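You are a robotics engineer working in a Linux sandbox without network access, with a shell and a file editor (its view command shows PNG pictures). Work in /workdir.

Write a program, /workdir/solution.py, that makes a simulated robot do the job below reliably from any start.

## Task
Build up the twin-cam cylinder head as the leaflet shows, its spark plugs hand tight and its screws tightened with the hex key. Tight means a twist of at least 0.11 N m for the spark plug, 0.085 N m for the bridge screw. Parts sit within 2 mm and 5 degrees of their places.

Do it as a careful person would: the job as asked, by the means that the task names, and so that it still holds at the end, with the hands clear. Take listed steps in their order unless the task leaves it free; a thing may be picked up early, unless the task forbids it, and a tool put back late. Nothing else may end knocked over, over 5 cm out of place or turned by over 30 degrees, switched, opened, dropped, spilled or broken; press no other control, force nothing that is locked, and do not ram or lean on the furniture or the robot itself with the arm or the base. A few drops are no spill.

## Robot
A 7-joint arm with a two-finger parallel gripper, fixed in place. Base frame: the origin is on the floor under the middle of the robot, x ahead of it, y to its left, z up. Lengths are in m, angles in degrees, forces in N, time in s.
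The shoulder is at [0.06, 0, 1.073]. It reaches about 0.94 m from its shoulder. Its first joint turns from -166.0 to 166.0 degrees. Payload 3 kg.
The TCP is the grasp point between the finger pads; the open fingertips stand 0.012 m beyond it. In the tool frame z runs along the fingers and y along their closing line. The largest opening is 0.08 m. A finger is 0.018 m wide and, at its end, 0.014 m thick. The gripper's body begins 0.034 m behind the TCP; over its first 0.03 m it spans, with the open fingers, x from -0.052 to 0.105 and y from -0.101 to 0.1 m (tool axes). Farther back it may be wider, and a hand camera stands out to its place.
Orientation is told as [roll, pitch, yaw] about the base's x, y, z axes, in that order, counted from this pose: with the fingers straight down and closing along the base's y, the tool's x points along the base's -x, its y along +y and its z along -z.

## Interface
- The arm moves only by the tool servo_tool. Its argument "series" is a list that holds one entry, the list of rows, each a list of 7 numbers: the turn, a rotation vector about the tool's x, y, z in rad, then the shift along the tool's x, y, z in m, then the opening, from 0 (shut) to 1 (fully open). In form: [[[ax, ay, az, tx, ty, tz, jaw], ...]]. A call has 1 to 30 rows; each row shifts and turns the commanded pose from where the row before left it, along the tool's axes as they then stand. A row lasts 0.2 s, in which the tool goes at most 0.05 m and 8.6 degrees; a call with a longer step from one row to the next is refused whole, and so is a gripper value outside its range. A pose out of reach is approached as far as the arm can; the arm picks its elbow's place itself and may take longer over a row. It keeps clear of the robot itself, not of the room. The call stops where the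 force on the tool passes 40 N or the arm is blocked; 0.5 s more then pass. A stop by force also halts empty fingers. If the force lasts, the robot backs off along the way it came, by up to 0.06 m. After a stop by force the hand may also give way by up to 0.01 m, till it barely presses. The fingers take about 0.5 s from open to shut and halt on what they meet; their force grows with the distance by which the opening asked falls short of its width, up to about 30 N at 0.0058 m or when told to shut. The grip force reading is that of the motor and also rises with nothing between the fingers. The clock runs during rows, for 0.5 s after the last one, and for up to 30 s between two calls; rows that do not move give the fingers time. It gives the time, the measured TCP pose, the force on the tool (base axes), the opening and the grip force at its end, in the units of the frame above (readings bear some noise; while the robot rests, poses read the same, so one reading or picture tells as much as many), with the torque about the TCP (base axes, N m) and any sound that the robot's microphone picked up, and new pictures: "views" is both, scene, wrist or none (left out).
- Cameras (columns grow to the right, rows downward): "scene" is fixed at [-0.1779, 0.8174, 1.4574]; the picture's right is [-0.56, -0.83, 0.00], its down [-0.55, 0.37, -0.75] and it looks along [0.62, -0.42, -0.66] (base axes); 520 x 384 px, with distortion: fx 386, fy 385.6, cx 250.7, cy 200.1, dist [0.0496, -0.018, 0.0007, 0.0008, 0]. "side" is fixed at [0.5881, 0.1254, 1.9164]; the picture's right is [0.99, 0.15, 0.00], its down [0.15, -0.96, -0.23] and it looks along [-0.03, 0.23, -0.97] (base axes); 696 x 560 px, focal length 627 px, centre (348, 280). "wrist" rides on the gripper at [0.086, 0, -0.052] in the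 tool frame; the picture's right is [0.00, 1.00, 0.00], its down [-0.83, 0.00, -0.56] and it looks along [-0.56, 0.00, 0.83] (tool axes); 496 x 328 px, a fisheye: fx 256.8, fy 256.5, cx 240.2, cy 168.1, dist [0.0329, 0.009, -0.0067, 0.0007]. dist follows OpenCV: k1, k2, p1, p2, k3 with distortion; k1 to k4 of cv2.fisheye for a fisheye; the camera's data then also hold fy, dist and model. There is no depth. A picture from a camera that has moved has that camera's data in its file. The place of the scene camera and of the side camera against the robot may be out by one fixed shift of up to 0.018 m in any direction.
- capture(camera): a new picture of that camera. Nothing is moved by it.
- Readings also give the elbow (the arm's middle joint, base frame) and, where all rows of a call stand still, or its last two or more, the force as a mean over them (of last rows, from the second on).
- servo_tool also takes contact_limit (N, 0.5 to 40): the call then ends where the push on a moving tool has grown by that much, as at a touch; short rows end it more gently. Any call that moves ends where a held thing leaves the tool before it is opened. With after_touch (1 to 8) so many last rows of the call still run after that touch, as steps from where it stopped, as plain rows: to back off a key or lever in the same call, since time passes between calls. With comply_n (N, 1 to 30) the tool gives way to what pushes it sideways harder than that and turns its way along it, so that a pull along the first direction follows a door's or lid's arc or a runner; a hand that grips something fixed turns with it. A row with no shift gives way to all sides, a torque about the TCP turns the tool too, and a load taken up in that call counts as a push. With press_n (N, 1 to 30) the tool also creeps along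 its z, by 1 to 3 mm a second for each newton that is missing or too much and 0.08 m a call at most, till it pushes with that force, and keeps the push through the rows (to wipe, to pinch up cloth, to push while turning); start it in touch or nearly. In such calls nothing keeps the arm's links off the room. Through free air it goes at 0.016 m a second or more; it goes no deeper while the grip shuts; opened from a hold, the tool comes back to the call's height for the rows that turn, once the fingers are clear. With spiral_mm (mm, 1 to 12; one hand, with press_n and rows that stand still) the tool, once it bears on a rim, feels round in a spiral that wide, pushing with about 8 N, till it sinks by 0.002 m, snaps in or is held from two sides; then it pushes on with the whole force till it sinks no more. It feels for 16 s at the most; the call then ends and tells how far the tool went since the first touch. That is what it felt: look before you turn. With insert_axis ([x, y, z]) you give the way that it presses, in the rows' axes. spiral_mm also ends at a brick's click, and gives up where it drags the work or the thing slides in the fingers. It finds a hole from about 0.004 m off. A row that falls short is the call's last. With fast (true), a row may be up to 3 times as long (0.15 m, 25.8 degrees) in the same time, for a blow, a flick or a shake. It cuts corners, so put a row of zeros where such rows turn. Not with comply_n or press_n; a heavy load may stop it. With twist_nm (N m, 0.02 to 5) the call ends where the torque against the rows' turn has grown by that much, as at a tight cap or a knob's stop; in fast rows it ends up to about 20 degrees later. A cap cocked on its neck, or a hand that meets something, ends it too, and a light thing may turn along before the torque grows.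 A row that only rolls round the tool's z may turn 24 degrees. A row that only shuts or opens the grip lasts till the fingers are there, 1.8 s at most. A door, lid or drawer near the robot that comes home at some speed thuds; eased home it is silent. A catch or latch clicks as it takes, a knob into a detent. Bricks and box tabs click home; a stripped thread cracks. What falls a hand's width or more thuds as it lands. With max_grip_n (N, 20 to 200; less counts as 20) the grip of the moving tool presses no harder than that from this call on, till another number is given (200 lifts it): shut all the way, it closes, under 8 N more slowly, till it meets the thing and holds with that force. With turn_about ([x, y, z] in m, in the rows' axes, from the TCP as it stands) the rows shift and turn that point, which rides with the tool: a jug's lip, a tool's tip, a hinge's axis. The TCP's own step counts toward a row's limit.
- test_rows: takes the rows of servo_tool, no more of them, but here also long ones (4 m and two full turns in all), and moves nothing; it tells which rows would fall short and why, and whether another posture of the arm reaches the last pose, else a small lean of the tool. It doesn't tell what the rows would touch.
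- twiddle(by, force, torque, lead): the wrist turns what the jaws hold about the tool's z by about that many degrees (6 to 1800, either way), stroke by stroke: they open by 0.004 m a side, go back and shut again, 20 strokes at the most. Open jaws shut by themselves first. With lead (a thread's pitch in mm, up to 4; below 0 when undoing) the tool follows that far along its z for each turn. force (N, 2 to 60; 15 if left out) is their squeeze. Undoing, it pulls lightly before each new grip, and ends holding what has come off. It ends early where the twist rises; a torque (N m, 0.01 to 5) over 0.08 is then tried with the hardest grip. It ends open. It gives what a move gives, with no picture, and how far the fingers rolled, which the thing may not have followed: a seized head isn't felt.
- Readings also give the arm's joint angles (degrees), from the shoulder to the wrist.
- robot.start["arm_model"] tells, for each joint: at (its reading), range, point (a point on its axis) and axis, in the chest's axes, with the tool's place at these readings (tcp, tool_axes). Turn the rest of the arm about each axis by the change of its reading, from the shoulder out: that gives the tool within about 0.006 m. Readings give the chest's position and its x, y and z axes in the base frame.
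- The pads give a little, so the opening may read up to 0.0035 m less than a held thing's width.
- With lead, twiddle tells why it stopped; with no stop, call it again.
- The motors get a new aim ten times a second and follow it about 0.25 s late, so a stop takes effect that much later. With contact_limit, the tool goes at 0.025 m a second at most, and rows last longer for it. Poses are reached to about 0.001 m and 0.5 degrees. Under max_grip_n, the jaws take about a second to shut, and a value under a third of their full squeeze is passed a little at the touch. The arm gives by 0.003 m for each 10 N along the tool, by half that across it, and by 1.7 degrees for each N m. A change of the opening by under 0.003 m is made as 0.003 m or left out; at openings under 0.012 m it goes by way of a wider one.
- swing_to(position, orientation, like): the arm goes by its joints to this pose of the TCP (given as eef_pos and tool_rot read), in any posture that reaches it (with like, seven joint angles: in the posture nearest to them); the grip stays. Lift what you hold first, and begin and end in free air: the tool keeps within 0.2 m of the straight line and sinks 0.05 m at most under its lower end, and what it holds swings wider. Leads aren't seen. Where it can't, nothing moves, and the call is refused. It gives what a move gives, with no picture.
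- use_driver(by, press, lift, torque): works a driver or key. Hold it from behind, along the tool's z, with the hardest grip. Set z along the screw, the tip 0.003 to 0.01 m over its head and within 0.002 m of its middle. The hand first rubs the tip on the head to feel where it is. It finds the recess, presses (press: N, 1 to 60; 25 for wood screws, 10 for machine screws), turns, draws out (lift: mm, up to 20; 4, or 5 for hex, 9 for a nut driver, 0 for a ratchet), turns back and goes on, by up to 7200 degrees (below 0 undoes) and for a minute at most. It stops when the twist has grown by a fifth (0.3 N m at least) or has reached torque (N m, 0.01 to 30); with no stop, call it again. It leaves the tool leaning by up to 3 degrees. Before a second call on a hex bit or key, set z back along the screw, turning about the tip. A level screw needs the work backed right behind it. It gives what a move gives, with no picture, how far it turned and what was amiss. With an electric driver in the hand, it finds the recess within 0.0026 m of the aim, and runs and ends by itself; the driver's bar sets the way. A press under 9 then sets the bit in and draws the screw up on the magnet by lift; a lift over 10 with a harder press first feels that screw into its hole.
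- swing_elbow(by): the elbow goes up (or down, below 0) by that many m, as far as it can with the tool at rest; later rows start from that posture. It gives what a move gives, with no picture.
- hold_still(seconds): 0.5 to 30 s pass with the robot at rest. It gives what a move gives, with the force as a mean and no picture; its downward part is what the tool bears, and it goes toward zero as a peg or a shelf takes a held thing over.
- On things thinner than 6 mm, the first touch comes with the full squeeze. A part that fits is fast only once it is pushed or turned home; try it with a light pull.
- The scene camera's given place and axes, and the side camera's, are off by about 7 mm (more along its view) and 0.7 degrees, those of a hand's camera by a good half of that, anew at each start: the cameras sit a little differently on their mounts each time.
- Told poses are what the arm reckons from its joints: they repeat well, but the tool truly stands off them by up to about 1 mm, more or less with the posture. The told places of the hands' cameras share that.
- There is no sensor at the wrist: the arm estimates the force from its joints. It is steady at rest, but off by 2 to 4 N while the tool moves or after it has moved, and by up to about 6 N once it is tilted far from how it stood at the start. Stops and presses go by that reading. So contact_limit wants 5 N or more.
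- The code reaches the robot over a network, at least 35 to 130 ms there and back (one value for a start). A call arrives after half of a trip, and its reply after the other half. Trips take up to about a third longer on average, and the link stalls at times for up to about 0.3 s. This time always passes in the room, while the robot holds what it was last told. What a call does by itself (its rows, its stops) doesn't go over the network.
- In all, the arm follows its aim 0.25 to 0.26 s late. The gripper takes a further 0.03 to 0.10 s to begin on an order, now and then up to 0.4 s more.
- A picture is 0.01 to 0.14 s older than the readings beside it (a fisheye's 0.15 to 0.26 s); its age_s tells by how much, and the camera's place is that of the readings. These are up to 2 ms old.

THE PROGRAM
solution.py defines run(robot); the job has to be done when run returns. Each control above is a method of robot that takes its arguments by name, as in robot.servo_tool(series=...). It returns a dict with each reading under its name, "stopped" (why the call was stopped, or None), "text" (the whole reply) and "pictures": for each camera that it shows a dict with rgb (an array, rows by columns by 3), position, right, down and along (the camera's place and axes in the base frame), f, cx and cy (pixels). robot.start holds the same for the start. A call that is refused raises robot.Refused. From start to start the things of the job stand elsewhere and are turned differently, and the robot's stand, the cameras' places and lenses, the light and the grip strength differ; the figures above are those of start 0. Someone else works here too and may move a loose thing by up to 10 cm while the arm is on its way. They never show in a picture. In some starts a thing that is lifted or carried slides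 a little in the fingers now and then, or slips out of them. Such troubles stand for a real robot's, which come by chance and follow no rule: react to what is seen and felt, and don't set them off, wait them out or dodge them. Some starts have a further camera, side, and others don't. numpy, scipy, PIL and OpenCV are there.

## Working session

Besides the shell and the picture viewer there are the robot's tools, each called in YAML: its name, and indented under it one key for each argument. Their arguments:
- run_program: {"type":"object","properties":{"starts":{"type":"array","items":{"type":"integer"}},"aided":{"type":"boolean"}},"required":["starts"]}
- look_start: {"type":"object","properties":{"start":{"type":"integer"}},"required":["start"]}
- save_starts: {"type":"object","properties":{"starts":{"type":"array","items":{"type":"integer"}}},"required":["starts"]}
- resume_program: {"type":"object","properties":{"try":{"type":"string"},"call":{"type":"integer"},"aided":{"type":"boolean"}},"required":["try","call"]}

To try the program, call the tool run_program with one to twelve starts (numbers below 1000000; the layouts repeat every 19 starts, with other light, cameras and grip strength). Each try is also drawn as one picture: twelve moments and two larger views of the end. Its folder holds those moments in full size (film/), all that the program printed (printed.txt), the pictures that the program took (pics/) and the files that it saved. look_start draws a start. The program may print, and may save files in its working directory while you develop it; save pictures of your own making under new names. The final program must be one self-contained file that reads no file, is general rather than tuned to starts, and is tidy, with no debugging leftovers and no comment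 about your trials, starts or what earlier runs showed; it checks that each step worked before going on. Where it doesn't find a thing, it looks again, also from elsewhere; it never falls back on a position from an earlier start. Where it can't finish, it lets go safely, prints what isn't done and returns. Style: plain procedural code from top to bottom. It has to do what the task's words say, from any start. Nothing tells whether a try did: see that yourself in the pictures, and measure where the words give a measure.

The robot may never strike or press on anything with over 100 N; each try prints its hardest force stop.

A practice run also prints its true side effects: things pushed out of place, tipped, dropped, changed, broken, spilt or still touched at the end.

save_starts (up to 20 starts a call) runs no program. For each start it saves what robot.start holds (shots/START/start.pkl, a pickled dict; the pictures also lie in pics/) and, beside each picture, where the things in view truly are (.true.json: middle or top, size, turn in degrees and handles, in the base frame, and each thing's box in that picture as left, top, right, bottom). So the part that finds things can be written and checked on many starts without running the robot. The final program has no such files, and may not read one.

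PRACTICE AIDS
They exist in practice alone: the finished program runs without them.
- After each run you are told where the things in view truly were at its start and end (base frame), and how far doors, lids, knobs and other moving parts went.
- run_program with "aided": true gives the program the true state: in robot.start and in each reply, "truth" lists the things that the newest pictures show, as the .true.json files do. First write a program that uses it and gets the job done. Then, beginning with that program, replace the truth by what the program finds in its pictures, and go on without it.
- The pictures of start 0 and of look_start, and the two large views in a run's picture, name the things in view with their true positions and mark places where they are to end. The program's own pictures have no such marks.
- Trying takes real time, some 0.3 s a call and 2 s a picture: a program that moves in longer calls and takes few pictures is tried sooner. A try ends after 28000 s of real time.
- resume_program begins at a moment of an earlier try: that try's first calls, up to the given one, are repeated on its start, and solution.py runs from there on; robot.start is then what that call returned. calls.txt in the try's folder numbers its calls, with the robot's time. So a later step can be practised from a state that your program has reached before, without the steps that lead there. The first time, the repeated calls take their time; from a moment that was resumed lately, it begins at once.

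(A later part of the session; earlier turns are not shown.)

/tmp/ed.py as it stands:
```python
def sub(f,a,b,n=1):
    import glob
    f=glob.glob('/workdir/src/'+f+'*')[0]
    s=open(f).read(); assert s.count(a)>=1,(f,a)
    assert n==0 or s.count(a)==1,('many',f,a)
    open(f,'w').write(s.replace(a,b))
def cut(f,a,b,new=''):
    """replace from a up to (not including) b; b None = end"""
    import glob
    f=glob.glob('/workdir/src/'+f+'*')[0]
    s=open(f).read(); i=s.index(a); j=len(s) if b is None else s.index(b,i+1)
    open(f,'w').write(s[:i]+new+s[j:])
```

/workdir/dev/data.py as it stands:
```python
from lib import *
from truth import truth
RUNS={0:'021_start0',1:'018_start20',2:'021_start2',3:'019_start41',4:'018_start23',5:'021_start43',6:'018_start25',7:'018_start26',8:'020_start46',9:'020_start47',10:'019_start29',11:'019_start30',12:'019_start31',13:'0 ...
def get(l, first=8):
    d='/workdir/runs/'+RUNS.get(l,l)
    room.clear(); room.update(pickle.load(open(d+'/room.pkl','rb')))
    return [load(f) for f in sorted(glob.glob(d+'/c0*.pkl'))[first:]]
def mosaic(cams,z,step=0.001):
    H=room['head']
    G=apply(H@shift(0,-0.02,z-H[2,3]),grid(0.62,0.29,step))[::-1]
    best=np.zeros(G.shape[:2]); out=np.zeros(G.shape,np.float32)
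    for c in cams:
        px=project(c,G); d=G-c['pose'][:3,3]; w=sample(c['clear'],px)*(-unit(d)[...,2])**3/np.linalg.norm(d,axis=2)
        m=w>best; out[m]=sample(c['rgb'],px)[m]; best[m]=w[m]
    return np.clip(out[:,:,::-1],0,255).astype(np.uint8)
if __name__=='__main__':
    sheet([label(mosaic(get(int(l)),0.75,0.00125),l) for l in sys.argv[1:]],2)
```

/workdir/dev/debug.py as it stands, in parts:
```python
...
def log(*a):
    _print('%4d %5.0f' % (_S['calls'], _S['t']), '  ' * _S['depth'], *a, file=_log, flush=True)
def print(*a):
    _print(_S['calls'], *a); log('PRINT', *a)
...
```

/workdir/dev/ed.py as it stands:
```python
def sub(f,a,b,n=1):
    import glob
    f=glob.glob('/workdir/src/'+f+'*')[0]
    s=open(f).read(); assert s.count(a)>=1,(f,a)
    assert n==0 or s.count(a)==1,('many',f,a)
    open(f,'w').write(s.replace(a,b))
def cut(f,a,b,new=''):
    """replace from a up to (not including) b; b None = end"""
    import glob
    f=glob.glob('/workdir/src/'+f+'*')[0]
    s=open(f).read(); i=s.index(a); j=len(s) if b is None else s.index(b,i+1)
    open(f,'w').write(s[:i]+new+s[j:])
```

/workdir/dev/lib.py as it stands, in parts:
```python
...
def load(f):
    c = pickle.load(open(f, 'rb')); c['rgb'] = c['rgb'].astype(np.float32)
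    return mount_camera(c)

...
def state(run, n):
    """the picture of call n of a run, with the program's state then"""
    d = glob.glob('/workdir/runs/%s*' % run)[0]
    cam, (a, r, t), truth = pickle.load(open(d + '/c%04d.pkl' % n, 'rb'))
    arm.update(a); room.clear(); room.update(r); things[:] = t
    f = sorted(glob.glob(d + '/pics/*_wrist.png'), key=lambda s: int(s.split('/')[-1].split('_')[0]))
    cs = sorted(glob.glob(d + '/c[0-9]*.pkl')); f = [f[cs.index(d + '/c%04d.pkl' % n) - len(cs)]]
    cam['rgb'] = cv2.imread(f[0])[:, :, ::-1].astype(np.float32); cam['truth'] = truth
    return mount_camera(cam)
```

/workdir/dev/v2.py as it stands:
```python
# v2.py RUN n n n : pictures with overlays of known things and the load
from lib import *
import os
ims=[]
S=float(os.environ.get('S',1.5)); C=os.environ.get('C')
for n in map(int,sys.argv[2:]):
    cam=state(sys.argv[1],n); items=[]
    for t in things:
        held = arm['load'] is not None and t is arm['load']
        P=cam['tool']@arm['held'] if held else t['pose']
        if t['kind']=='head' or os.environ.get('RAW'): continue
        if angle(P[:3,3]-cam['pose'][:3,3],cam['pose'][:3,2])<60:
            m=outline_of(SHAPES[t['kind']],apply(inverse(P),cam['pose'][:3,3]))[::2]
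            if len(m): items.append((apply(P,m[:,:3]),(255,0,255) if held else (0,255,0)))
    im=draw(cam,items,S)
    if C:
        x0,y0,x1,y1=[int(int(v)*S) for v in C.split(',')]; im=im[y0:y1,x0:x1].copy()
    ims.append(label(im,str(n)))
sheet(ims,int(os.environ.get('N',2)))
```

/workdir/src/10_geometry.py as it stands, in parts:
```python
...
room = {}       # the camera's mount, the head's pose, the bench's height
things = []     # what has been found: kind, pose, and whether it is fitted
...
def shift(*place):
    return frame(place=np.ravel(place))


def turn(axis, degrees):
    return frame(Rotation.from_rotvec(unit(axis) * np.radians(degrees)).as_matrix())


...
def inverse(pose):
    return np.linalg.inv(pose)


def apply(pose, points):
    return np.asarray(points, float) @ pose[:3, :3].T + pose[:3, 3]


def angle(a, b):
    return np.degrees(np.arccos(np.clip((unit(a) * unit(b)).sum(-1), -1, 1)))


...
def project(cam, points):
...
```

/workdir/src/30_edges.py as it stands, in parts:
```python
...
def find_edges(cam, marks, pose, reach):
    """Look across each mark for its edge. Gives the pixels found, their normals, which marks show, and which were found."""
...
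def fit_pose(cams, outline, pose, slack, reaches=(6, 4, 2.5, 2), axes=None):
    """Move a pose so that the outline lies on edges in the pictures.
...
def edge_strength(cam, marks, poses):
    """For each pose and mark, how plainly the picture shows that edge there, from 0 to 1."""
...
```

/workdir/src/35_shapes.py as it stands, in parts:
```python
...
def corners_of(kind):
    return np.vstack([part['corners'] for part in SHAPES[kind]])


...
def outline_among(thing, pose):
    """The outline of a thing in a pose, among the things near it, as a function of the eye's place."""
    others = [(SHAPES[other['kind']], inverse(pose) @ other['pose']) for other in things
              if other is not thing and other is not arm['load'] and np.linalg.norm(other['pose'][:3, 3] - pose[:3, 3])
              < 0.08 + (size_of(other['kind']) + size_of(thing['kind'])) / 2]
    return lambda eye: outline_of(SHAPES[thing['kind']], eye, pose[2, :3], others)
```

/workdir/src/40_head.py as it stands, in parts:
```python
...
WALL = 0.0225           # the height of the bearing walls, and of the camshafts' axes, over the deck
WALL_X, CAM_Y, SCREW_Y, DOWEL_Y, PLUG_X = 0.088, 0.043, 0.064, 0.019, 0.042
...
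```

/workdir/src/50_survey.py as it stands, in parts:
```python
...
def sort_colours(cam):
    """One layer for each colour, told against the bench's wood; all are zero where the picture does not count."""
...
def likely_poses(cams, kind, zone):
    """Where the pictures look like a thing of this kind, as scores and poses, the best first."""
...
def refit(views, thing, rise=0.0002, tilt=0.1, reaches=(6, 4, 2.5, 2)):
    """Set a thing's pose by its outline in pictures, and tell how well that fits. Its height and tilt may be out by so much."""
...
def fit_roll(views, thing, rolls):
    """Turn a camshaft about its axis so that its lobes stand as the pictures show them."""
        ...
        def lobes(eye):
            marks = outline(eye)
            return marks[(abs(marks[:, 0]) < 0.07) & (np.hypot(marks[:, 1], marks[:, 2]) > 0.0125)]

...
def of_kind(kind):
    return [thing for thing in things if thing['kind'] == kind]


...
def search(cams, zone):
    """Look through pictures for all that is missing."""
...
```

```bash
cd /workdir; cat > dev/t40.py <<'E'
import glob,re,numpy as np,collections
D=collections.defaultdict(list); S=collections.defaultdict(lambda: collections.defaultdict(lambda:[0,0,0]))
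for d in sorted(glob.glob('runs/02[67]_*')):
    try: A={int(l.split()[0]):l for l in open(d+'/all.txt')}
    except: A={}
    kind=None; last=None
    for l in open(d+'/log.txt'):
        m=re.search(r'approach ([a-z ]+)<',l)
        if m: last=m.group(1)
        if 'grasp ->' in l: kind=last; S[d][kind][0]+=1
        if 'PRINT' in l and 'slid' in l: S[d][kind][1]+=1
        if 'PRINT' in l and 'slipped' in l: S[d][kind][2]+=1
        m=re.search(r'^ *(\d+).*gauge ->.*tilt (\d+)',l)
        if m and int(m.group(1)) in A and int(m.group(2))<4:
            a=A[int(m.group(1))]
            F=np.array(re.search(r'F \[([^\]]*)\]',a).group(1).split(),float); T=eval(re.search(r'T (\[[^\]]*\])',a).group(1))
            yaw=float(re.search(r'rot \[([^\]]*)\]',a).group(1).split()[2])
            D[kind].append([*F,*T,yaw])
for k,v in D.items():
    v=np.array(v); print(k,len(v),v.mean(0).round(2),v.std(0).round(2))
for d in S: print(d[5:],{k:tuple(v) for k,v in S[d].items()})
E
python3 dev/t40.py
```

```text
plug 27 [-2.000e-01  1.000e-02  3.600e-01 -6.000e-02 -5.000e-02  4.000e-02
  4.757e+01] [ 2.01  1.47  1.47  0.14  0.19  0.23 92.16]
inlet cam 8 [ 4.600e-01 -1.400e-01 -5.240e+00 -1.000e-01 -7.000e-02  1.000e-02
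  6.749e+01] [ 0.67  1.63  0.35  0.18  0.18  0.11 92.77]
exhaust cam 9 [-1.800e-01 -9.000e-02 -3.760e+00 -5.000e-02 -5.000e-02 -0.000e+00
  7.491e+01] [ 0.84  0.91  1.34  0.16  0.11  0.08 79.37]
bridge 18 [-1.100e-01 -8.000e-02 -4.100e-01  7.000e-02 -1.000e-02  2.000e-02
 -2.496e+01] [1.160e+00 1.260e+00 1.290e+00 1.300e-01 1.100e-01 1.000e-01 1.062e+02]
screw 22 [-1.300e-01  9.500e-01  8.500e-01 -1.300e-01  4.000e-02 -5.000e-02
  7.324e+01] [ 1.35  0.94  1.28  0.13  0.15  0.16 66.93]
026_start14 {'plug': (5, 0, 1), 'large tappet': (4, 0, 0), 'small tappet': (4, 0, 1)}
026_start20 {'plug': (4, 0, 0), 'large tappet': (4, 0, 0), 'small tappet': (4, 0, 0), 'inlet cam': (4, 1, 0), 'exhaust cam': (1, 0, 0), 'bridge': (2, 0, 0), 'screw': (7, 0, 0), 'key': (3, 0, 0)}
026_start29 {'plug': (3, 0, 0), 'large tappet': (4, 0, 0), 'small tappet': (4, 0, 0), 'inlet cam': (1, 0, 0), 'exhaust cam': (1, 0, 0), 'bridge': (2, 0, 0), 'screw': (6, 0, 0), 'key': (3, 0, 0)}
027_start0 {'plug': (3, 0, 0), 'large tappet': (4, 0, 0), 'small tappet': (4, 0, 0), 'inlet cam': (1, 0, 0), 'exhaust cam': (1, 0, 0), 'bridge': (3, 0, 0), 'screw': (4, 0, 0), 'key': (7, 0, 0)}
027_start14 {'plug': (4, 0, 0), 'large tappet': (4, 0, 0), 'small tappet': (4, 0, 0), 'inlet cam': (1, 0, 0), 'exhaust cam': (1, 0, 0), 'bridge': (2, 0, 0), 'screw': (8, 0, 1), 'key': (1, 0, 0)}
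027_start2 {'plug': (4, 0, 0), 'large tappet': (5, 0, 1), 'small tappet': (19, 0, 2), 'inlet cam': (3, 1, 1), 'exhaust cam': (1, 0, 0), 'bridge': (2, 0, 0), 'screw': (4, 0, 0), 'key': (7, 0, 0)}
027_start22 {'plug': (3, 0, 0), 'large tappet': (4, 0, 0), 'small tappet': (4, 0, 0), 'inlet cam': (12, 0, 0), 'exhaust cam': (1, 0, 0), 'bridge': (2, 0, 0), 'screw': (7, 0, 0), 'key': (1, 0, 0)}
027_start23 {'plug': (2, 0, 0)}
027_start24 {'plug': (5, 0, 1), 'large tappet': (4, 0, 0), 'small tappet': (4, 0, 0), 'inlet cam': (1, 0, 0), 'exhaust cam': (1, 0, 0), 'bridge': (2, 0, 0), 'screw': (7, 0, 0), 'key': (2, 0, 0)}
027_start25 {'plug': (3, 0, 0), 'large tappet': (4, 0, 0), 'small tappet': (4, 0, 0), 'inlet cam': (7, 4, 0), 'exhaust cam': (1, 0, 0), 'bridge': (2, 0, 0), 'screw': (4, 0, 0), 'key': (6, 0, 0)}
027_start26 {'key': (75, 0, 1)}
027_start27 {'plug': (3, 0, 0), 'large tappet': (4, 0, 0), 'small tappet': (4, 0, 0), 'inlet cam': (4, 0, 0)}
027_start28 {'plug': (4, 0, 0), 'large tappet': (5, 0, 0), 'small tappet': (4, 0, 0), 'key': (2, 0, 0), 'inlet cam': (40, 2, 1)}
027_start30 {'plug': (4, 0, 0), 'large tappet': (4, 0, 0), 'small tappet': (4, 0, 0), 'inlet cam': (1, 0, 0), 'exhaust cam': (1, 0, 0), 'bridge': (2, 0, 0), 'screw': (8, 0, 1), 'key': (1, 0, 0)}
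027_start31 {'plug': (3, 0, 1), 'large tappet': (4, 0, 0), 'small tappet': (4, 0, 0), 'inlet cam': (3, 0, 1)}
```

```bash
cd /workdir; for s in 22 23 25 27 28 31; do echo "== $s"; grep "FOUND \(rack\|inlet\|exhaust\)" runs/027_start$s/log.txt | head -3 | sed 's/  */ /g'| cut -c1-150; done; W=150 dev/lg 027_start22 322 392 "refit\|lower\|look_round\|forget\|find_again" | head -30;  W=150 dev/lg 027_start27 314 392 "refit\|lower\|look_round\|forget\|find_again" | head -30
```

```text
== 22
 55 124 FOUND inlet cam<-53.5 -169.7 -63.9|-0.04 0.42 0.91> TRUE-me [ 1.6 -0.7 -0.4] tilt 24 me 24.9
 55 124 FOUND exhaust cam<-242.8 98.6 -45.7|-0.00 -0.00 1.00> TRUE-me [-1.2 -0.4 -0.7] tilt 0 me 0.2
 55 124 FOUND rack<-252.2 59.8 -81.8|-0.00 0.00 1.00> 
== 23
 52 117 FOUND inlet cam<-146.9 -7.4 -63.5|-0.95 0.00 0.30> TRUE-me [ 0.1 -0.2 -0.2] tilt 81 me 72.7
 52 117 FOUND exhaust cam<-299.4 119.1 -45.3|-0.01 0.01 1.00> TRUE-me [-3.2 -0.7 -0.4] tilt 0 me 0.8
 52 117 FOUND rack<-299.2 78.9 -82.2|-0.00 -0.00 1.00> 
== 25
 56 124 FOUND inlet cam<12.6 159.0 -63.1|-0.06 0.98 0.17> TRUE-me [ 0.2 -0.1 -0.4] tilt 81 me 80.5
 56 124 FOUND exhaust cam<-231.0 142.0 -63.3|0.08 0.18 0.98> TRUE-me [-1.1 0.3 -0.7] tilt 10 me 11.1
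 56 124 FOUND rack<-275.2 20.8 -81.9|0.00 -0.00 1.00> 
== 27
 53 121 FOUND inlet cam<-18.8 -206.4 -62.2|0.19 -0.41 -0.89> TRUE-me [ 0.4 -1. -1.6] tilt 149 me 153.5
 53 121 FOUND exhaust cam<-264.0 108.5 -45.8|-0.00 0.01 1.00> TRUE-me [-0.6 -0.1 -0. ] tilt 0 me 0.5
 53 121 FOUND rack<-267.2 68.6 -82.0|-0.00 0.00 1.00> 
== 28
 53 121 FOUND inlet cam<-161.2 -29.2 -63.5|-1.00 0.08 0.02> TRUE-me [-0.1 0.8 -0.1] tilt 91 me 88.7
 53 121 FOUND exhaust cam<-309.6 60.8 -45.9|-0.00 0.01 1.00> TRUE-me [-0.6 0.4 0.3] tilt 0 me 0.6
 53 121 FOUND rack<-310.0 20.7 -82.0|-0.00 0.00 1.00> 
== 31
 55 125 FOUND inlet cam<-264.6 -28.8 -46.0|-0.00 -0.01 1.00> TRUE-me [-0.7 0.8 0.4] tilt 0 me 0.5
 55 125 FOUND exhaust cam<-254.2 50.4 -45.8|0.00 0.03 1.00> TRUE-me [-1.8 0.2 0.2] tilt 0 me 1.9
 55 125 FOUND rack<-259.3 10.8 -82.0|0.00 0.00 1.00> 
 322 953 press_home -> True 
 322 953 install inlet cam <0.0 43.0 22.5|0 0 1> 0 0.011
 322 953 best_pick -> {cost=inf} 
 322 953 best_pick -> {cost=13.81 thing=inlet cam<-53.5 -169.7 -63.9|-0.04 0.42 0.91> number=1463 tool=<-54.6 -164.3 -43.3|0.05 -0.26 -0.97> way=} 
 322 953 approach inlet cam<-53.5 -169.7 -63.9|-0.04 0.42 0.91> <-54.6 -164.3 -43.3|0.05 -0.26 -0.97> 0.0684 
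 328 968 grasp -> None grip(use 1 w 61) n1463 open 60.6
 340 999 FOUND inlet cam<-327.2 -103.7 -63.7|-0.10 0.98 0.15> TRUE-me [ 1.2 -0.7 -0.6] tilt 81 me 81.3
 340 999 best_pick -> {cost=inf} 
 340 999 best_pick -> {cost=16.47 thing=inlet cam<-327.2 -103.7 -63.7|-0.10 0.98 0.15> number=1459 tool=<-329.7 -87.3 -50.4|0.12 -0.77 -0.62> way=} 
 340 999 approach inlet cam<-327.2 -103.7 -63.7|-0.10 0.98 0.15> <-329.7 -87.3 -50.4|0.12 -0.77 -0.62> 0.0684 
 342 1010 approach -> False 
 342 1010 best_pick -> {cost=inf} 
 342 1010 best_pick -> {cost=15.99 thing=inlet cam<-327.1 -103.6 -63.8|-0.11 0.96 0.26> number=1459 tool=<-329.5 -88.7 -48.8|0.11 -0.70 -0.70> way=} 
 342 1010 approach inlet cam<-327.1 -103.6 -63.8|-0.11 0.96 0.26> <-329.5 -88.7 -48.8|0.11 -0.70 -0.70> 0.0684 
 348 1022 grasp -> None grip(use 1 w 61) n1459 open 60.9
 360 1055 FOUND inlet cam<-327.7 -105.7 -63.7|-0.11 0.98 0.16> TRUE-me [ 0.8 -0.9 -0.6] tilt 81 me 80.7
 360 1055 best_pick -> {cost=inf} 
 360 1055 best_pick -> {cost=16.42 thing=inlet cam<-327.7 -105.7 -63.7|-0.11 0.98 0.16> number=1459 tool=<-330.4 -89.4 -50.3|0.12 -0.76 -0.63> way=} 
 360 1055 approach inlet cam<-327.7 -105.7 -63.7|-0.11 0.98 0.16> <-330.4 -89.4 -50.3|0.12 -0.76 -0.63> 0.0684 
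 362 1065 approach -> False 
 362 1065 best_pick -> {cost=inf} 
 362 1065 best_pick -> {cost=16 thing=inlet cam<-327.6 -105.5 -63.7|-0.12 0.96 0.25> number=1459 tool=<-330.2 -90.5 -48.8|0.12 -0.70 -0.70> way=} 
 362 1065 approach inlet cam<-327.6 -105.5 -63.7|-0.12 0.96 0.25> <-330.2 -90.5 -48.8|0.12 -0.70 -0.70> 0.0684 
 368 1077 grasp -> None grip(use 1 w 61) n1459 open 60.9
 380 1111 FOUND inlet cam<-326.5 -105.3 -63.8|-0.11 0.98 0.17> TRUE-me [ 0.6 -1.1 -0.6] tilt 81 me 80.0
 380 1111 best_pick -> {cost=inf} 
 380 1111 best_pick -> {cost=16.37 thing=inlet cam<-326.5 -105.3 -63.8|-0.11 0.98 0.17> number=1459 tool=<-329.0 -89.2 -50.1|0.12 -0.76 -0.64> way=} 
 380 1111 approach inlet cam<-326.5 -105.3 -63.8|-0.11 0.98 0.17> <-329.0 -89.2 -50.1|0.12 -0.76 -0.64> 0.0684 
 382 1121 approach -> False 
 382 1121 best_pick -> {cost=inf} 
 314 925 press_home -> True 
 314 925 install inlet cam <-0.0 43.0 22.5|0 0 1> 0 0.011
 314 925 best_pick -> {cost=inf} 
 314 925 best_pick -> {cost=36.31 thing=inlet cam<-18.8 -206.4 -62.2|0.19 -0.41 -0.89> number=168 tool=<-15.1 -205.8 -59.0|0.02 0.18 -0.98> way=} 
 314 925 approach inlet cam<-18.8 -206.4 -62.2|0.19 -0.41 -0.89> <-15.1 -205.8 -59.0|0.02 0.18 -0.98> 0.0246 
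 320 941 grasp -> None grip(use 0 w 18) n168 open 17.5
 332 972 FOUND inlet cam<-340.3 -165.8 -64.0|0.03 -0.84 -0.53> TRUE-me [ 1. -0.3 0.2] tilt 117 me 122.3
 332 972 best_pick -> {cost=inf} 
 332 972 best_pick -> {cost=26.7 thing=inlet cam<-340.3 -165.8 -64.0|0.03 -0.84 -0.53> number=156 tool=<-336.5 -166.5 -60.8|0.07 0.25 -0.97> way=} 
 332 972 approach inlet cam<-340.3 -165.8 -64.0|0.03 -0.84 -0.53> <-336.5 -166.5 -60.8|0.07 0.25 -0.97> 0.0246 
 334 982 approach -> False 
 334 982 best_pick -> {cost=inf} 
 334 982 best_pick -> {cost=25.6 thing=inlet cam<-340.0 -165.8 -63.9|0.02 -0.94 -0.34> number=154 tool=<-336.2 -166.2 -60.6|0.07 0.14 -0.99> way=} 
 334 982 approach inlet cam<-340.0 -165.8 -63.9|0.02 -0.94 -0.34> <-336.2 -166.2 -60.6|0.07 0.14 -0.99> 0.0246 
 336 987 approach -> False 
 336 987 best_pick -> {cost=inf} 
 336 987 best_pick -> {cost=25.99 thing=inlet cam<-340.0 -165.4 -63.9|0.03 -0.91 -0.42> number=154 tool=<-336.2 -166.1 -60.7|0.07 0.22 -0.97> way=} 
 336 987 approach inlet cam<-340.0 -165.4 -63.9|0.03 -0.91 -0.42> <-336.2 -166.1 -60.7|0.07 0.22 -0.97> 0.0246 
 342 1000 grasp -> None grip(use 0 w 18) n154 open 17.1
 353 1028 FOUND inlet cam<-303.0 -146.1 -63.4|0.19 0.05 -0.98> TRUE-me [ 0.5 0. -0.3] tilt 165 me 168.8
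 353 1028 best_pick -> {cost=inf} 
 353 1028 best_pick -> {cost=42.63 thing=inlet cam<-303.0 -146.1 -63.4|0.19 0.05 -0.98> number=56 tool=<-302.8 -144.1 -63.8|-0.02 0.07 -1> way=} 
 353 1028 approach inlet cam<-303.0 -146.1 -63.4|0.19 0.05 -0.98> <-302.8 -144.1 -63.8|-0.02 0.07 -1> 0.0246 
 359 1046 grasp -> None grip(use 0 w 18) n56 open 17.1
 370 1075 FOUND inlet cam<-340.3 -165.0 -63.5|-0.04 0.74 0.67> TRUE-me [ 0.3 -0.3 -0.3] tilt 159 me 48.1
 370 1075 best_pick -> {cost=inf} 
 370 1075 best_pick -> {cost=12.87 thing=inlet cam<-340.3 -165.0 -63.5|-0.04 0.74 0.67> number=230 tool=<-336.5 -164.1 -60.4|0.06 -0.31 -0.95> way=} 
 370 1075 approach inlet cam<-340.3 -165.0 -63.5|-0.04 0.74 0.67> <-336.5 -164.1 -60.4|0.06 -0.31 -0.95> 0.0246 
 378 1101 FOUND inlet cam<-340.2 -165.2 -63.7|-0.04 0.74 0.68> TRUE-me [ 0.1 -0.2 -0.1] tilt 159 me 47.4
 378 1101 approach -> False 
```

```bash
cd /workdir; grep "cam[<].*TRUE" runs/027_start27/log.txt | awk '$1>=359 && $1<=380' | sed 's/  */ /g' | cut -c1-170; cd dev; S=2 C=110,60,390,270 N=3 python3 v2.py 027_start27 366 368 370 372 374 376
```

```text
 370 1075 refit -> 0.627 inlet cam<-340.3 -165.1 -63.5|-0.07 0.11 0.99> [cam368 cam366 cam370] TRUE-me [ 0.3 -0.3 -0.2] tilt 159 me 7.5
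 370 1075 refit -> 0.6601 inlet cam<-340.3 -165.0 -63.5|-0.04 0.74 0.67> [cam368 cam366 cam370] TRUE-me [ 0.3 -0.3 -0.3] tilt 159 me 48.1
 370 1075 FOUND inlet cam<-340.3 -165.0 -63.5|-0.04 0.74 0.67> TRUE-me [ 0.3 -0.3 -0.3] tilt 159 me 48.1
 372 1085 refit -> 0.4305 inlet cam<-339.8 -164.7 -63.4|-0.04 0.74 0.67> [cam372] TRUE-me [-0.2 -0.6 -0.4] tilt 159 me 48.1
 378 1101 refit -> 0.6251 inlet cam<-340.2 -165.2 -63.7|-0.07 0.05 1.00> [cam376 cam374 cam378] TRUE-me [ 0.1 -0.1 -0.1] tilt 159 me 4.9
 378 1101 refit -> 0.6508 inlet cam<-340.2 -165.2 -63.7|-0.04 0.74 0.68> [cam376 cam374 cam378] TRUE-me [ 0.1 -0.2 -0.1] tilt 159 me 47.4
 378 1101 FOUND inlet cam<-340.2 -165.2 -63.7|-0.04 0.74 0.68> TRUE-me [ 0.1 -0.2 -0.1] tilt 159 me 47.4
 380 1111 refit -> 0.5357 inlet cam<-340.3 -164.5 -63.8|-0.05 0.73 0.68> [cam380] TRUE-me [ 0.2 -0.9 0. ] tilt 159 me 47.4
```

View /tmp/a.png

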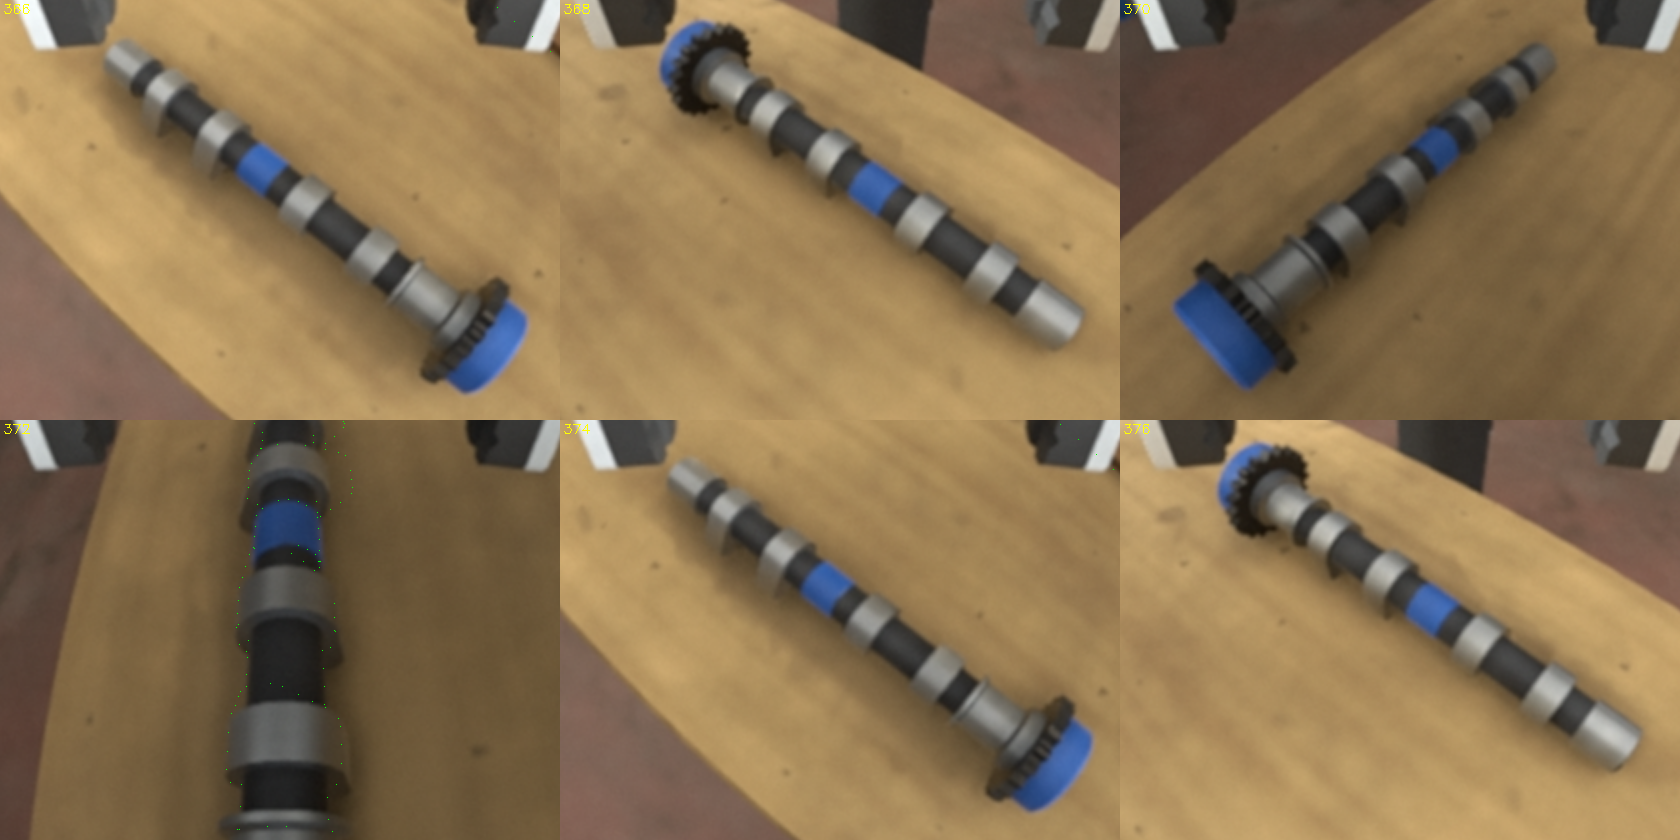

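```bash
cd /workdir/dev; export OMP_NUM_THREADS=1 OPENBLAS_NUM_THREADS=1; cat > t41.py <<'E'
# collects cam sightings (views, pose before the roll fit, true tilt)
from lib import *
import re
out=[]; cnt={}
for d in sorted(glob.glob('/workdir/runs/02[67]_*')):
    run=d.split('/')[-1]; L=open(d+'/log.txt').read().split('\n')
    seen=set()
    for i,l in enumerate(L):
        m=re.search(r'FOUND (inlet cam|exhaust cam)<([-\d. ]+)\|.*tilt (\d+) me',l)
        if not m: continue
        v=[int(x) for x in re.findall(r'cam(\d+)',L[i-1].split('[')[1])]
        tilt=int(m.group(3)); key=(m.group(1),tilt//6)
        if key in seen or (tilt<4 and m.group(1)=='exhaust cam' and len(out)%3): continue
        seen.add(key)
        cams=[state(run+'/',n) for n in sorted(v)]
        kind=m.group(1); things[:]=[t for t in things if t['kind']!=kind]
        for c in cams: sort_colours(c)
        p=apply(room['head'],np.array(m.group(2).split(),float)/1000)
        score,pose=likely_poses(cams,kind,dict(pose=shift(p[0],p[1],room['bench']),half=(0.15,0.15)))[0]
        t=dict(kind=kind,pose=pose,fitted=False)
        refit(cams,t,0.003,4,(9,6,4,2.5))
        if np.linalg.norm(t['pose'][:3,3]-p)<0.004:
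            out.append((run,sorted(v),t,tilt)); print(run,v,kind,tilt,flush=True)
pickle.dump(out,open('/tmp/camset.pkl','wb'))
E
sed -i "s#d = glob.glob('/workdir/runs/%s\*' % run)\[0\]#d = glob.glob('/workdir/runs/%s*' % run)[0] if run[-1] != '/' else '/workdir/runs/' + run[:-1]#" lib.py; time python3 t41.py | wc -l
```

```text
44
real	0m49.131s
user	0m48.830s
sys	0m0.258s
```

```bash
cd /workdir/dev; export OMP_NUM_THREADS=1 OPENBLAS_NUM_THREADS=1; cat > t42.py <<'E'
from lib import *
S=pickle.load(open('/tmp/camset.pkl','rb'))
R=[]
for run,v,t,tilt in S:
    cams=[state(run+'/',n) for n in v]; things[:]=[o for o in things if o['kind']!=t['kind']]
    rows=[]
    for roll in range(0,360,15):
        pose=t['pose']@turn(X,roll); outline=outline_among(t,pose); memo={}
        def sel(r):
            def f(eye):
                k=tuple((eye*200).round())
                if k not in memo: memo[k]=outline(eye)
                m=memo[k]; return m[(abs(m[:,0])<0.07)&(np.hypot(m[:,1],m[:,2])>r)]
            return f
        p,s0=fit_pose(cams,sel(0.0125),pose,(1e-4,1e-4,1e-4,8,0.01,0.01),(3,2),pose)
        outline=outline_among(t,p); memo={}
        E=[];E2=[];near=[]
        for c in cams:
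            m=sel(0.0115)(apply(inverse(p),c['pose'][:3,3]))
            px,ac,shows,found=find_edges(c,m,p,2)
            ok=found&(np.abs(((project(c,apply(p,m[:,:3]))-px)*ac).sum(1))<0.9)
            E.append(np.c_[edge_strength(c,m,p[None])[0],ok,np.hypot(m[:,1],m[:,2])>0.0125][shows])
        rows.append((angle(p[:3,2],Z),s0,np.vstack(E),apply(p,corners_of(t['kind']))[:,2].min()-room['bench']))
    R.append((run,v,tilt,rows))
pickle.dump(R,open('/tmp/camres.pkl','wb'))
E
time python3 t42.py; cat > t43.py <<'E'
import pickle,numpy as np
R=pickle.load(open('/tmp/camres.pkl','rb'))
V={'old':lambda s,E:s,'share all':lambda s,E:E[:,1].mean(),'str mean':lambda s,E:E[:,0].mean(),
 'str*ok':lambda s,E:(E[:,0]*E[:,1]).mean(),
 'sum.3':lambda s,E:(E[:,0]-0.3).sum(),'sum.2':lambda s,E:(E[:,0]-0.2).sum(),'sum.4':lambda s,E:(E[:,0]-0.4).sum(),'oksum.5':lambda s,E:(E[:,1]-0.5).sum(),'oksum.7':lambda s,E:(E[:,1]-0.7).sum(),
 'nose.2':lambda s,E:((E[:,0]-0.2)*E[:,2]).sum()}
for k,f in V.items():
    err=[];mar=[]
    for run,v,tilt,rows in R:
        sc=np.array([f(s,E) for a,s,E,low in rows]); A=np.array([r[0] for r in rows]); i=sc.argmax(); err.append(A[i]-tilt)
        good=abs(A-tilt)<20
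        mar.append((sc[good].max()-sc[abs(A-tilt)>30].max())/(sc.max()-np.median(sc)))
    err=np.abs(err); print(k,'median %.1f'%np.median(err),'>6:',(err>6).sum(),'>20:',[(R[i][0],R[i][2],int(err[i])) for i in np.flatnonzero(err>20)],np.sort(mar)[:5].round(2))
E
python3 t43.py
```

```text
old median 2.2 >6: 5 >20: [('027_start27', 159, 111), ('027_start28', 170, 137)] [-1.   -0.75  0.23  0.39  0.42]
share all median 1.7 >6: 3 >20: [] [0.39 0.46 0.48 0.53 0.56]
str mean median 2.3 >6: 5 >20: [] [0.02 0.1  0.33 0.36 0.38]
str*ok median 2.0 >6: 4 >20: [('027_start28', 147, 43)] [-0.01  0.15  0.48  0.55  0.59]
sum.3 median 2.6 >6: 6 >20: [('027_start28', 170, 113)] [-0.03  0.1   0.16  0.33  0.33]
sum.2 median 2.8 >6: 7 >20: [('027_start27', 159, 111), ('027_start28', 170, 113)] [-0.36 -0.09  0.08  0.32  0.33]
sum.4 median 2.4 >6: 5 >20: [] [0.07 0.11 0.34 0.35 0.35]
oksum.5 median 1.7 >6: 3 >20: [] [0.39 0.47 0.53 0.57 0.57]
oksum.7 median 1.7 >6: 3 >20: [] [0.39 0.49 0.52 0.52 0.56]
nose.2 median 1.6 >6: 14 >20: [('027_start27', 149, 85), ('027_start27', 117, 69), ('027_start27', 165, 118), ('027_start27', 159, 111), ('027_start28', 91, 39), ('027_start28', 147, 112), ('027_start28', 170, 150), ('027_start28', 158, 120), ('027_start28', 152, 115), ('027_start28', 127, 91), ('027_start28', 163, 122), ('027_start28', 143, 103)] [-1.21 -1.16 -1.   -0.99 -0.97]
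real	2m34.029s
user	2m33.920s
sys	0m0.084s
```

```bash
cd /workdir/dev; export OMP_NUM_THREADS=1 OPENBLAS_NUM_THREADS=1; python3 - <<'E'
from ed import *
sub('50',"marks[(abs(marks[:, 0]) < 0.07) & (np.hypot(marks[:, 1], marks[:, 2]) > 0.0125)]","marks[(abs(marks[:, 0]) < 0.07) & (np.hypot(marks[:, 1], marks[:, 2]) > 0.0115)]")
E
cat > t44.py <<'E'
from lib import *
import re
for d in sorted(glob.glob('/workdir/runs/02[67]_*')):
    run=d.split('/')[-1]; L=open(d+'/log.txt').read().split('\n')
    for i,l in enumerate(L[:-1]):
        m=re.search(r'refit -> \S+ (inlet cam|exhaust cam)<.*\[cam(\d+)\].*tilt (\d+) me',l)
        if m and 'sits' in L[i+1]:
            cam=state(run+'/',int(m.group(2))); kind=m.group(1); t=of_kind(kind)[0]
            seat=room['head']@shift(0,CAM_Y if kind=='inlet cam' else -CAM_Y,WALL); t['pose']=seat
            s=refit([cam],t,0.001,1); fit_roll([cam],t,range(-24,25,8))
            h=inverse(seat)@t['pose']; print(run,kind,'true',m.group(3),'roll %.1f'%np.degrees(np.arctan2(h[2,1],h[2,2])),'share %.2f'%s,(h[:3,3]*1000).round(1))
E
python3 t44.py
```

```text
026_start20 inlet cam true 15 roll 11.0 share 0.62 [-0.6 -0.4  0.3]
026_start20 inlet cam true 0 roll 1.3 share 0.74 [-0.7 -0.4  0.2]
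026_start20 exhaust cam true 1 roll -0.6 share 0.65 [-0.4 -0.8  1. ]
026_start29 inlet cam true 0 roll 0.2 share 0.71 [-0.2 -0.2  0.3]
026_start29 exhaust cam true 2 roll 3.6 share 0.65 [-0.   0.1  1.3]
027_start0 inlet cam true 0 roll 0.1 share 0.66 [-0.7 -0.2 -0.1]
027_start0 exhaust cam true 0 roll -0.2 share 0.74 [-0.9 -0.2 -0.1]
027_start14 inlet cam true 0 roll -0.7 share 0.78 [-0.2  0.1 -0.2]
027_start14 exhaust cam true 0 roll 0.5 share 0.74 [-0.4 -0.2 -0. ]
027_start2 inlet cam true 0 roll -0.2 share 0.66 [-0.3  0.3  1.2]
027_start2 exhaust cam true 2 roll -2.7 share 0.68 [ 0.  -0.2  0.3]
027_start22 inlet cam true 3 roll 1.2 share 0.63 [-1.  -0.4  0.7]
027_start22 exhaust cam true 1 roll -4.9 share 0.72 [-0.1  0.2 -0. ]
027_start24 inlet cam true 0 roll 0.3 share 0.71 [-0.2  0.   0.3]
027_start24 exhaust cam true 1 roll 2.2 share 0.67 [-0.1  0.   0.1]
027_start25 inlet cam true 3 roll 6.4 share 0.66 [ 0.8 -0.2  0.2]
027_start25 exhaust cam true 2 roll 0.3 share 0.71 [-0.9  0.   0.2]
027_start30 inlet cam true 0 roll -1.0 share 0.78 [-0.1 -0.2 -0.4]
027_start30 exhaust cam true 2 roll 1.2 share 0.82 [-0.2  0.  -0.4]
027_start31 inlet cam true 15 roll 10.5 share 0.63 [-1.6 -0.2 -0.1]
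```

```bash
cd /workdir/dev; cat pl.py; cat t36.py
```

```text
from data import *
import time
_d=pickle.load(open('../shots/0/start.pkl','rb'))
arm.update(model=_d['arm_model'],chest=np.array(_d['chest position']),load=None,jaw=1.0,failed=[]); take_readings(_d)
def world(l):
    r,t=pickle.load(open(f'/workdir/dev/det/{l}.pkl','rb')); room.clear(); room.update(r); things[:]=t
    for x in things: x.pop('mapped',None)
    if not of_kind('key'):
        k=[x for x in truth(l) if 'key' in x['name']]
        c=k[0]['centre'] if k else apply(room['head'],(0.36,0,0))
        P=shift(*c[:2],room['bench'])@frame(room['head'][:3,:3])
        things.extend([dict(kind='key',pose=P@shift(0,0,0.112),fitted=False),dict(kind='stand',pose=P,fitted=False)])
    for x in things:
        if x['kind'] in ('plug','screw') and headroom(relief(0,x),x['pose'][None],surface_of(x['kind'])*[0,0,1]+[0,0,0])[0]>0 and abs(middle_of(x['kind'],x['pose'])[2]-room['bench']-(0.01 if x['kind']=='plug' else 0.0043))<0.0025:
            m=middle_of(x['kind'],x['pose']); x['pose']=shift(*m[:2],room['bench'])@turn(Z,heading(x['pose'][:3,2]))@STOCK[x['kind']][1][0]
SEATS=[('plug',shift(x,0,-0.012),0.006) for x in (-PLUG_X,PLUG_X)]+[('large tappet',shift(x,CAM_Y,-0.0146),0.004) for x in BORE_X]+[('small tappet',shift(x,-CAM_Y,-0.0146),0.004) for x in BORE_X]+[('inlet cam',shift(0,CAM_Y,WALL),0),('exhaust cam',shift(0,-CAM_Y,WALL),0)]+[('bridge',shift(x,0,WALL),0) for x in (-WALL_X,WALL_X)]+[('screw',shift(x,y,0.0207),0.009) for x in (-WALL_X,WALL_X) for y in (-SCREW_Y,SCREW_Y)]
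def use_of(k): return np.array([g['use'] for g in GRIPS[k]])
if __name__=='__main__':
  for l in map(int,sys.argv[1:]):
    world(l); H=room['head']; t0=time.time(); out=[]
    for kind,seat,drop in SEATS:
        res=[]; u=use_of(kind)
        place=grip_costs(kind,H@shift(0,0,drop)@seat,(FIT,),surroundings(None))[0]
        for t in of_kind(kind):
            if t['fitted']: continue
            pick=grip_costs(kind,t['pose'],(FIT,),surroundings(t))[0]
            if np.isinf((pick+place).min()): pick=grip_costs(kind,t['pose'],(FIT,CARRY,DRAG,PRESS),surroundings(t))[0]
            res.append(((pick+place).min(),pick[u<=CARRY].min(),pick.min(),place.min(),id(t),t))
        if not res: continue
        d,c,e,n,_,t=min(res)
        at=(apply(inverse(H),middle_of(kind,t["pose"]))[:2]*1000).round().astype(int)
        out.append(f'{kind[:1]}{d:.0f}' if d<99 else f'{kind[:3]}~{c:.0f}' if c<99 else f'{kind[:3].upper()}[{e:.0f}]@{at}'.replace('  ',' '))
        if n>99: out.append('NOSEAT')
        t.update(pose=H@seat,fitted=True)
    for t in of_kind('key'):
        p=grip_costs('key',t['pose'],(FIT,CARRY),surroundings(t))[0]
        out.append('key r=%.2f %.0f %.0f'%(radius(t['pose'][:3,3]),p[use_of('key')==FIT].min(),p.min()))
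    print(l,round(time.time()-t0),' '.join(out),flush=True)
from pl import *
def hold():
    k=of_kind('key')[0]; arm.update(load=k,held=inverse(GRIPS['key'][0]['pose']),opening=0.0165,width=0.0165)
def sim(t):
    H=inverse(room['head']); kind=t['kind']
    for i in range(14):
        t0=time.time()
        c=best_pick([t],np.zeros(len(GRIPS[kind])))['cost']
        m=(apply(H,middle_of(kind,t['pose']))*1000).round()
        if c<14: print('  ok',m,round(c)); return
        d=plan_drag(t)
        if np.isfinite(d['gain']): print('  drag',m,round(c,0),round(d['gain'],2),d['grip']['use'],(H[:3,:3]@d['step'][:3,3]*1000).round(),round(time.time()-t0)); t['pose']=d['step']@t['pose']; continue
        hold(); p=plan_stroke(t)
        if np.isinf(p['gain']): print('  STUCK',m); arm['load']=None; return
        tips=[apply(H@e@arm['held'],TIP) for e in p['ends']]; arm['load']=None
        print('  stroke',m,round(p['gain'],2),(np.array(tips)*1000).round().tolist(),(H[:3,:3]@p['ends'][0][:3,2]).round(2),round(time.time()-t0))
        t['pose']=p['step']@t['pose']
if __name__=='__main__':
    cams=[state('026_start14',n) for n in (300,302,304)]; arm['load']=None
    search(cams,dict(pose=shift(0.533,0.367,room['bench']),half=(0.24,0.24))); t=things[-1]
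    sim(t)
    to_go,ends=grip_costs(t['kind'],room['head']@shift(0.0245,-CAM_Y,-0.0106),(FIT,),surroundings(None))
    t0=time.time(); via,stops=by_stopovers(t,to_go); print(via.round(0),time.time()-t0); p=best_pick([t],via); print(p['cost'],p.get('number'))
    for l in (0,2,6,8):
        world(l); arm['load']=None; H=room['head']
        for kind,seat,drop in SEATS[:-4]:
            x=[x for x in of_kind(kind) if not x['fitted']][0]; x.update(pose=H@seat,fitted=True)
        for t in of_kind('screw'):
            print(l); sim(t); t['pose']=shift(0,0,-1)@t['pose']
```

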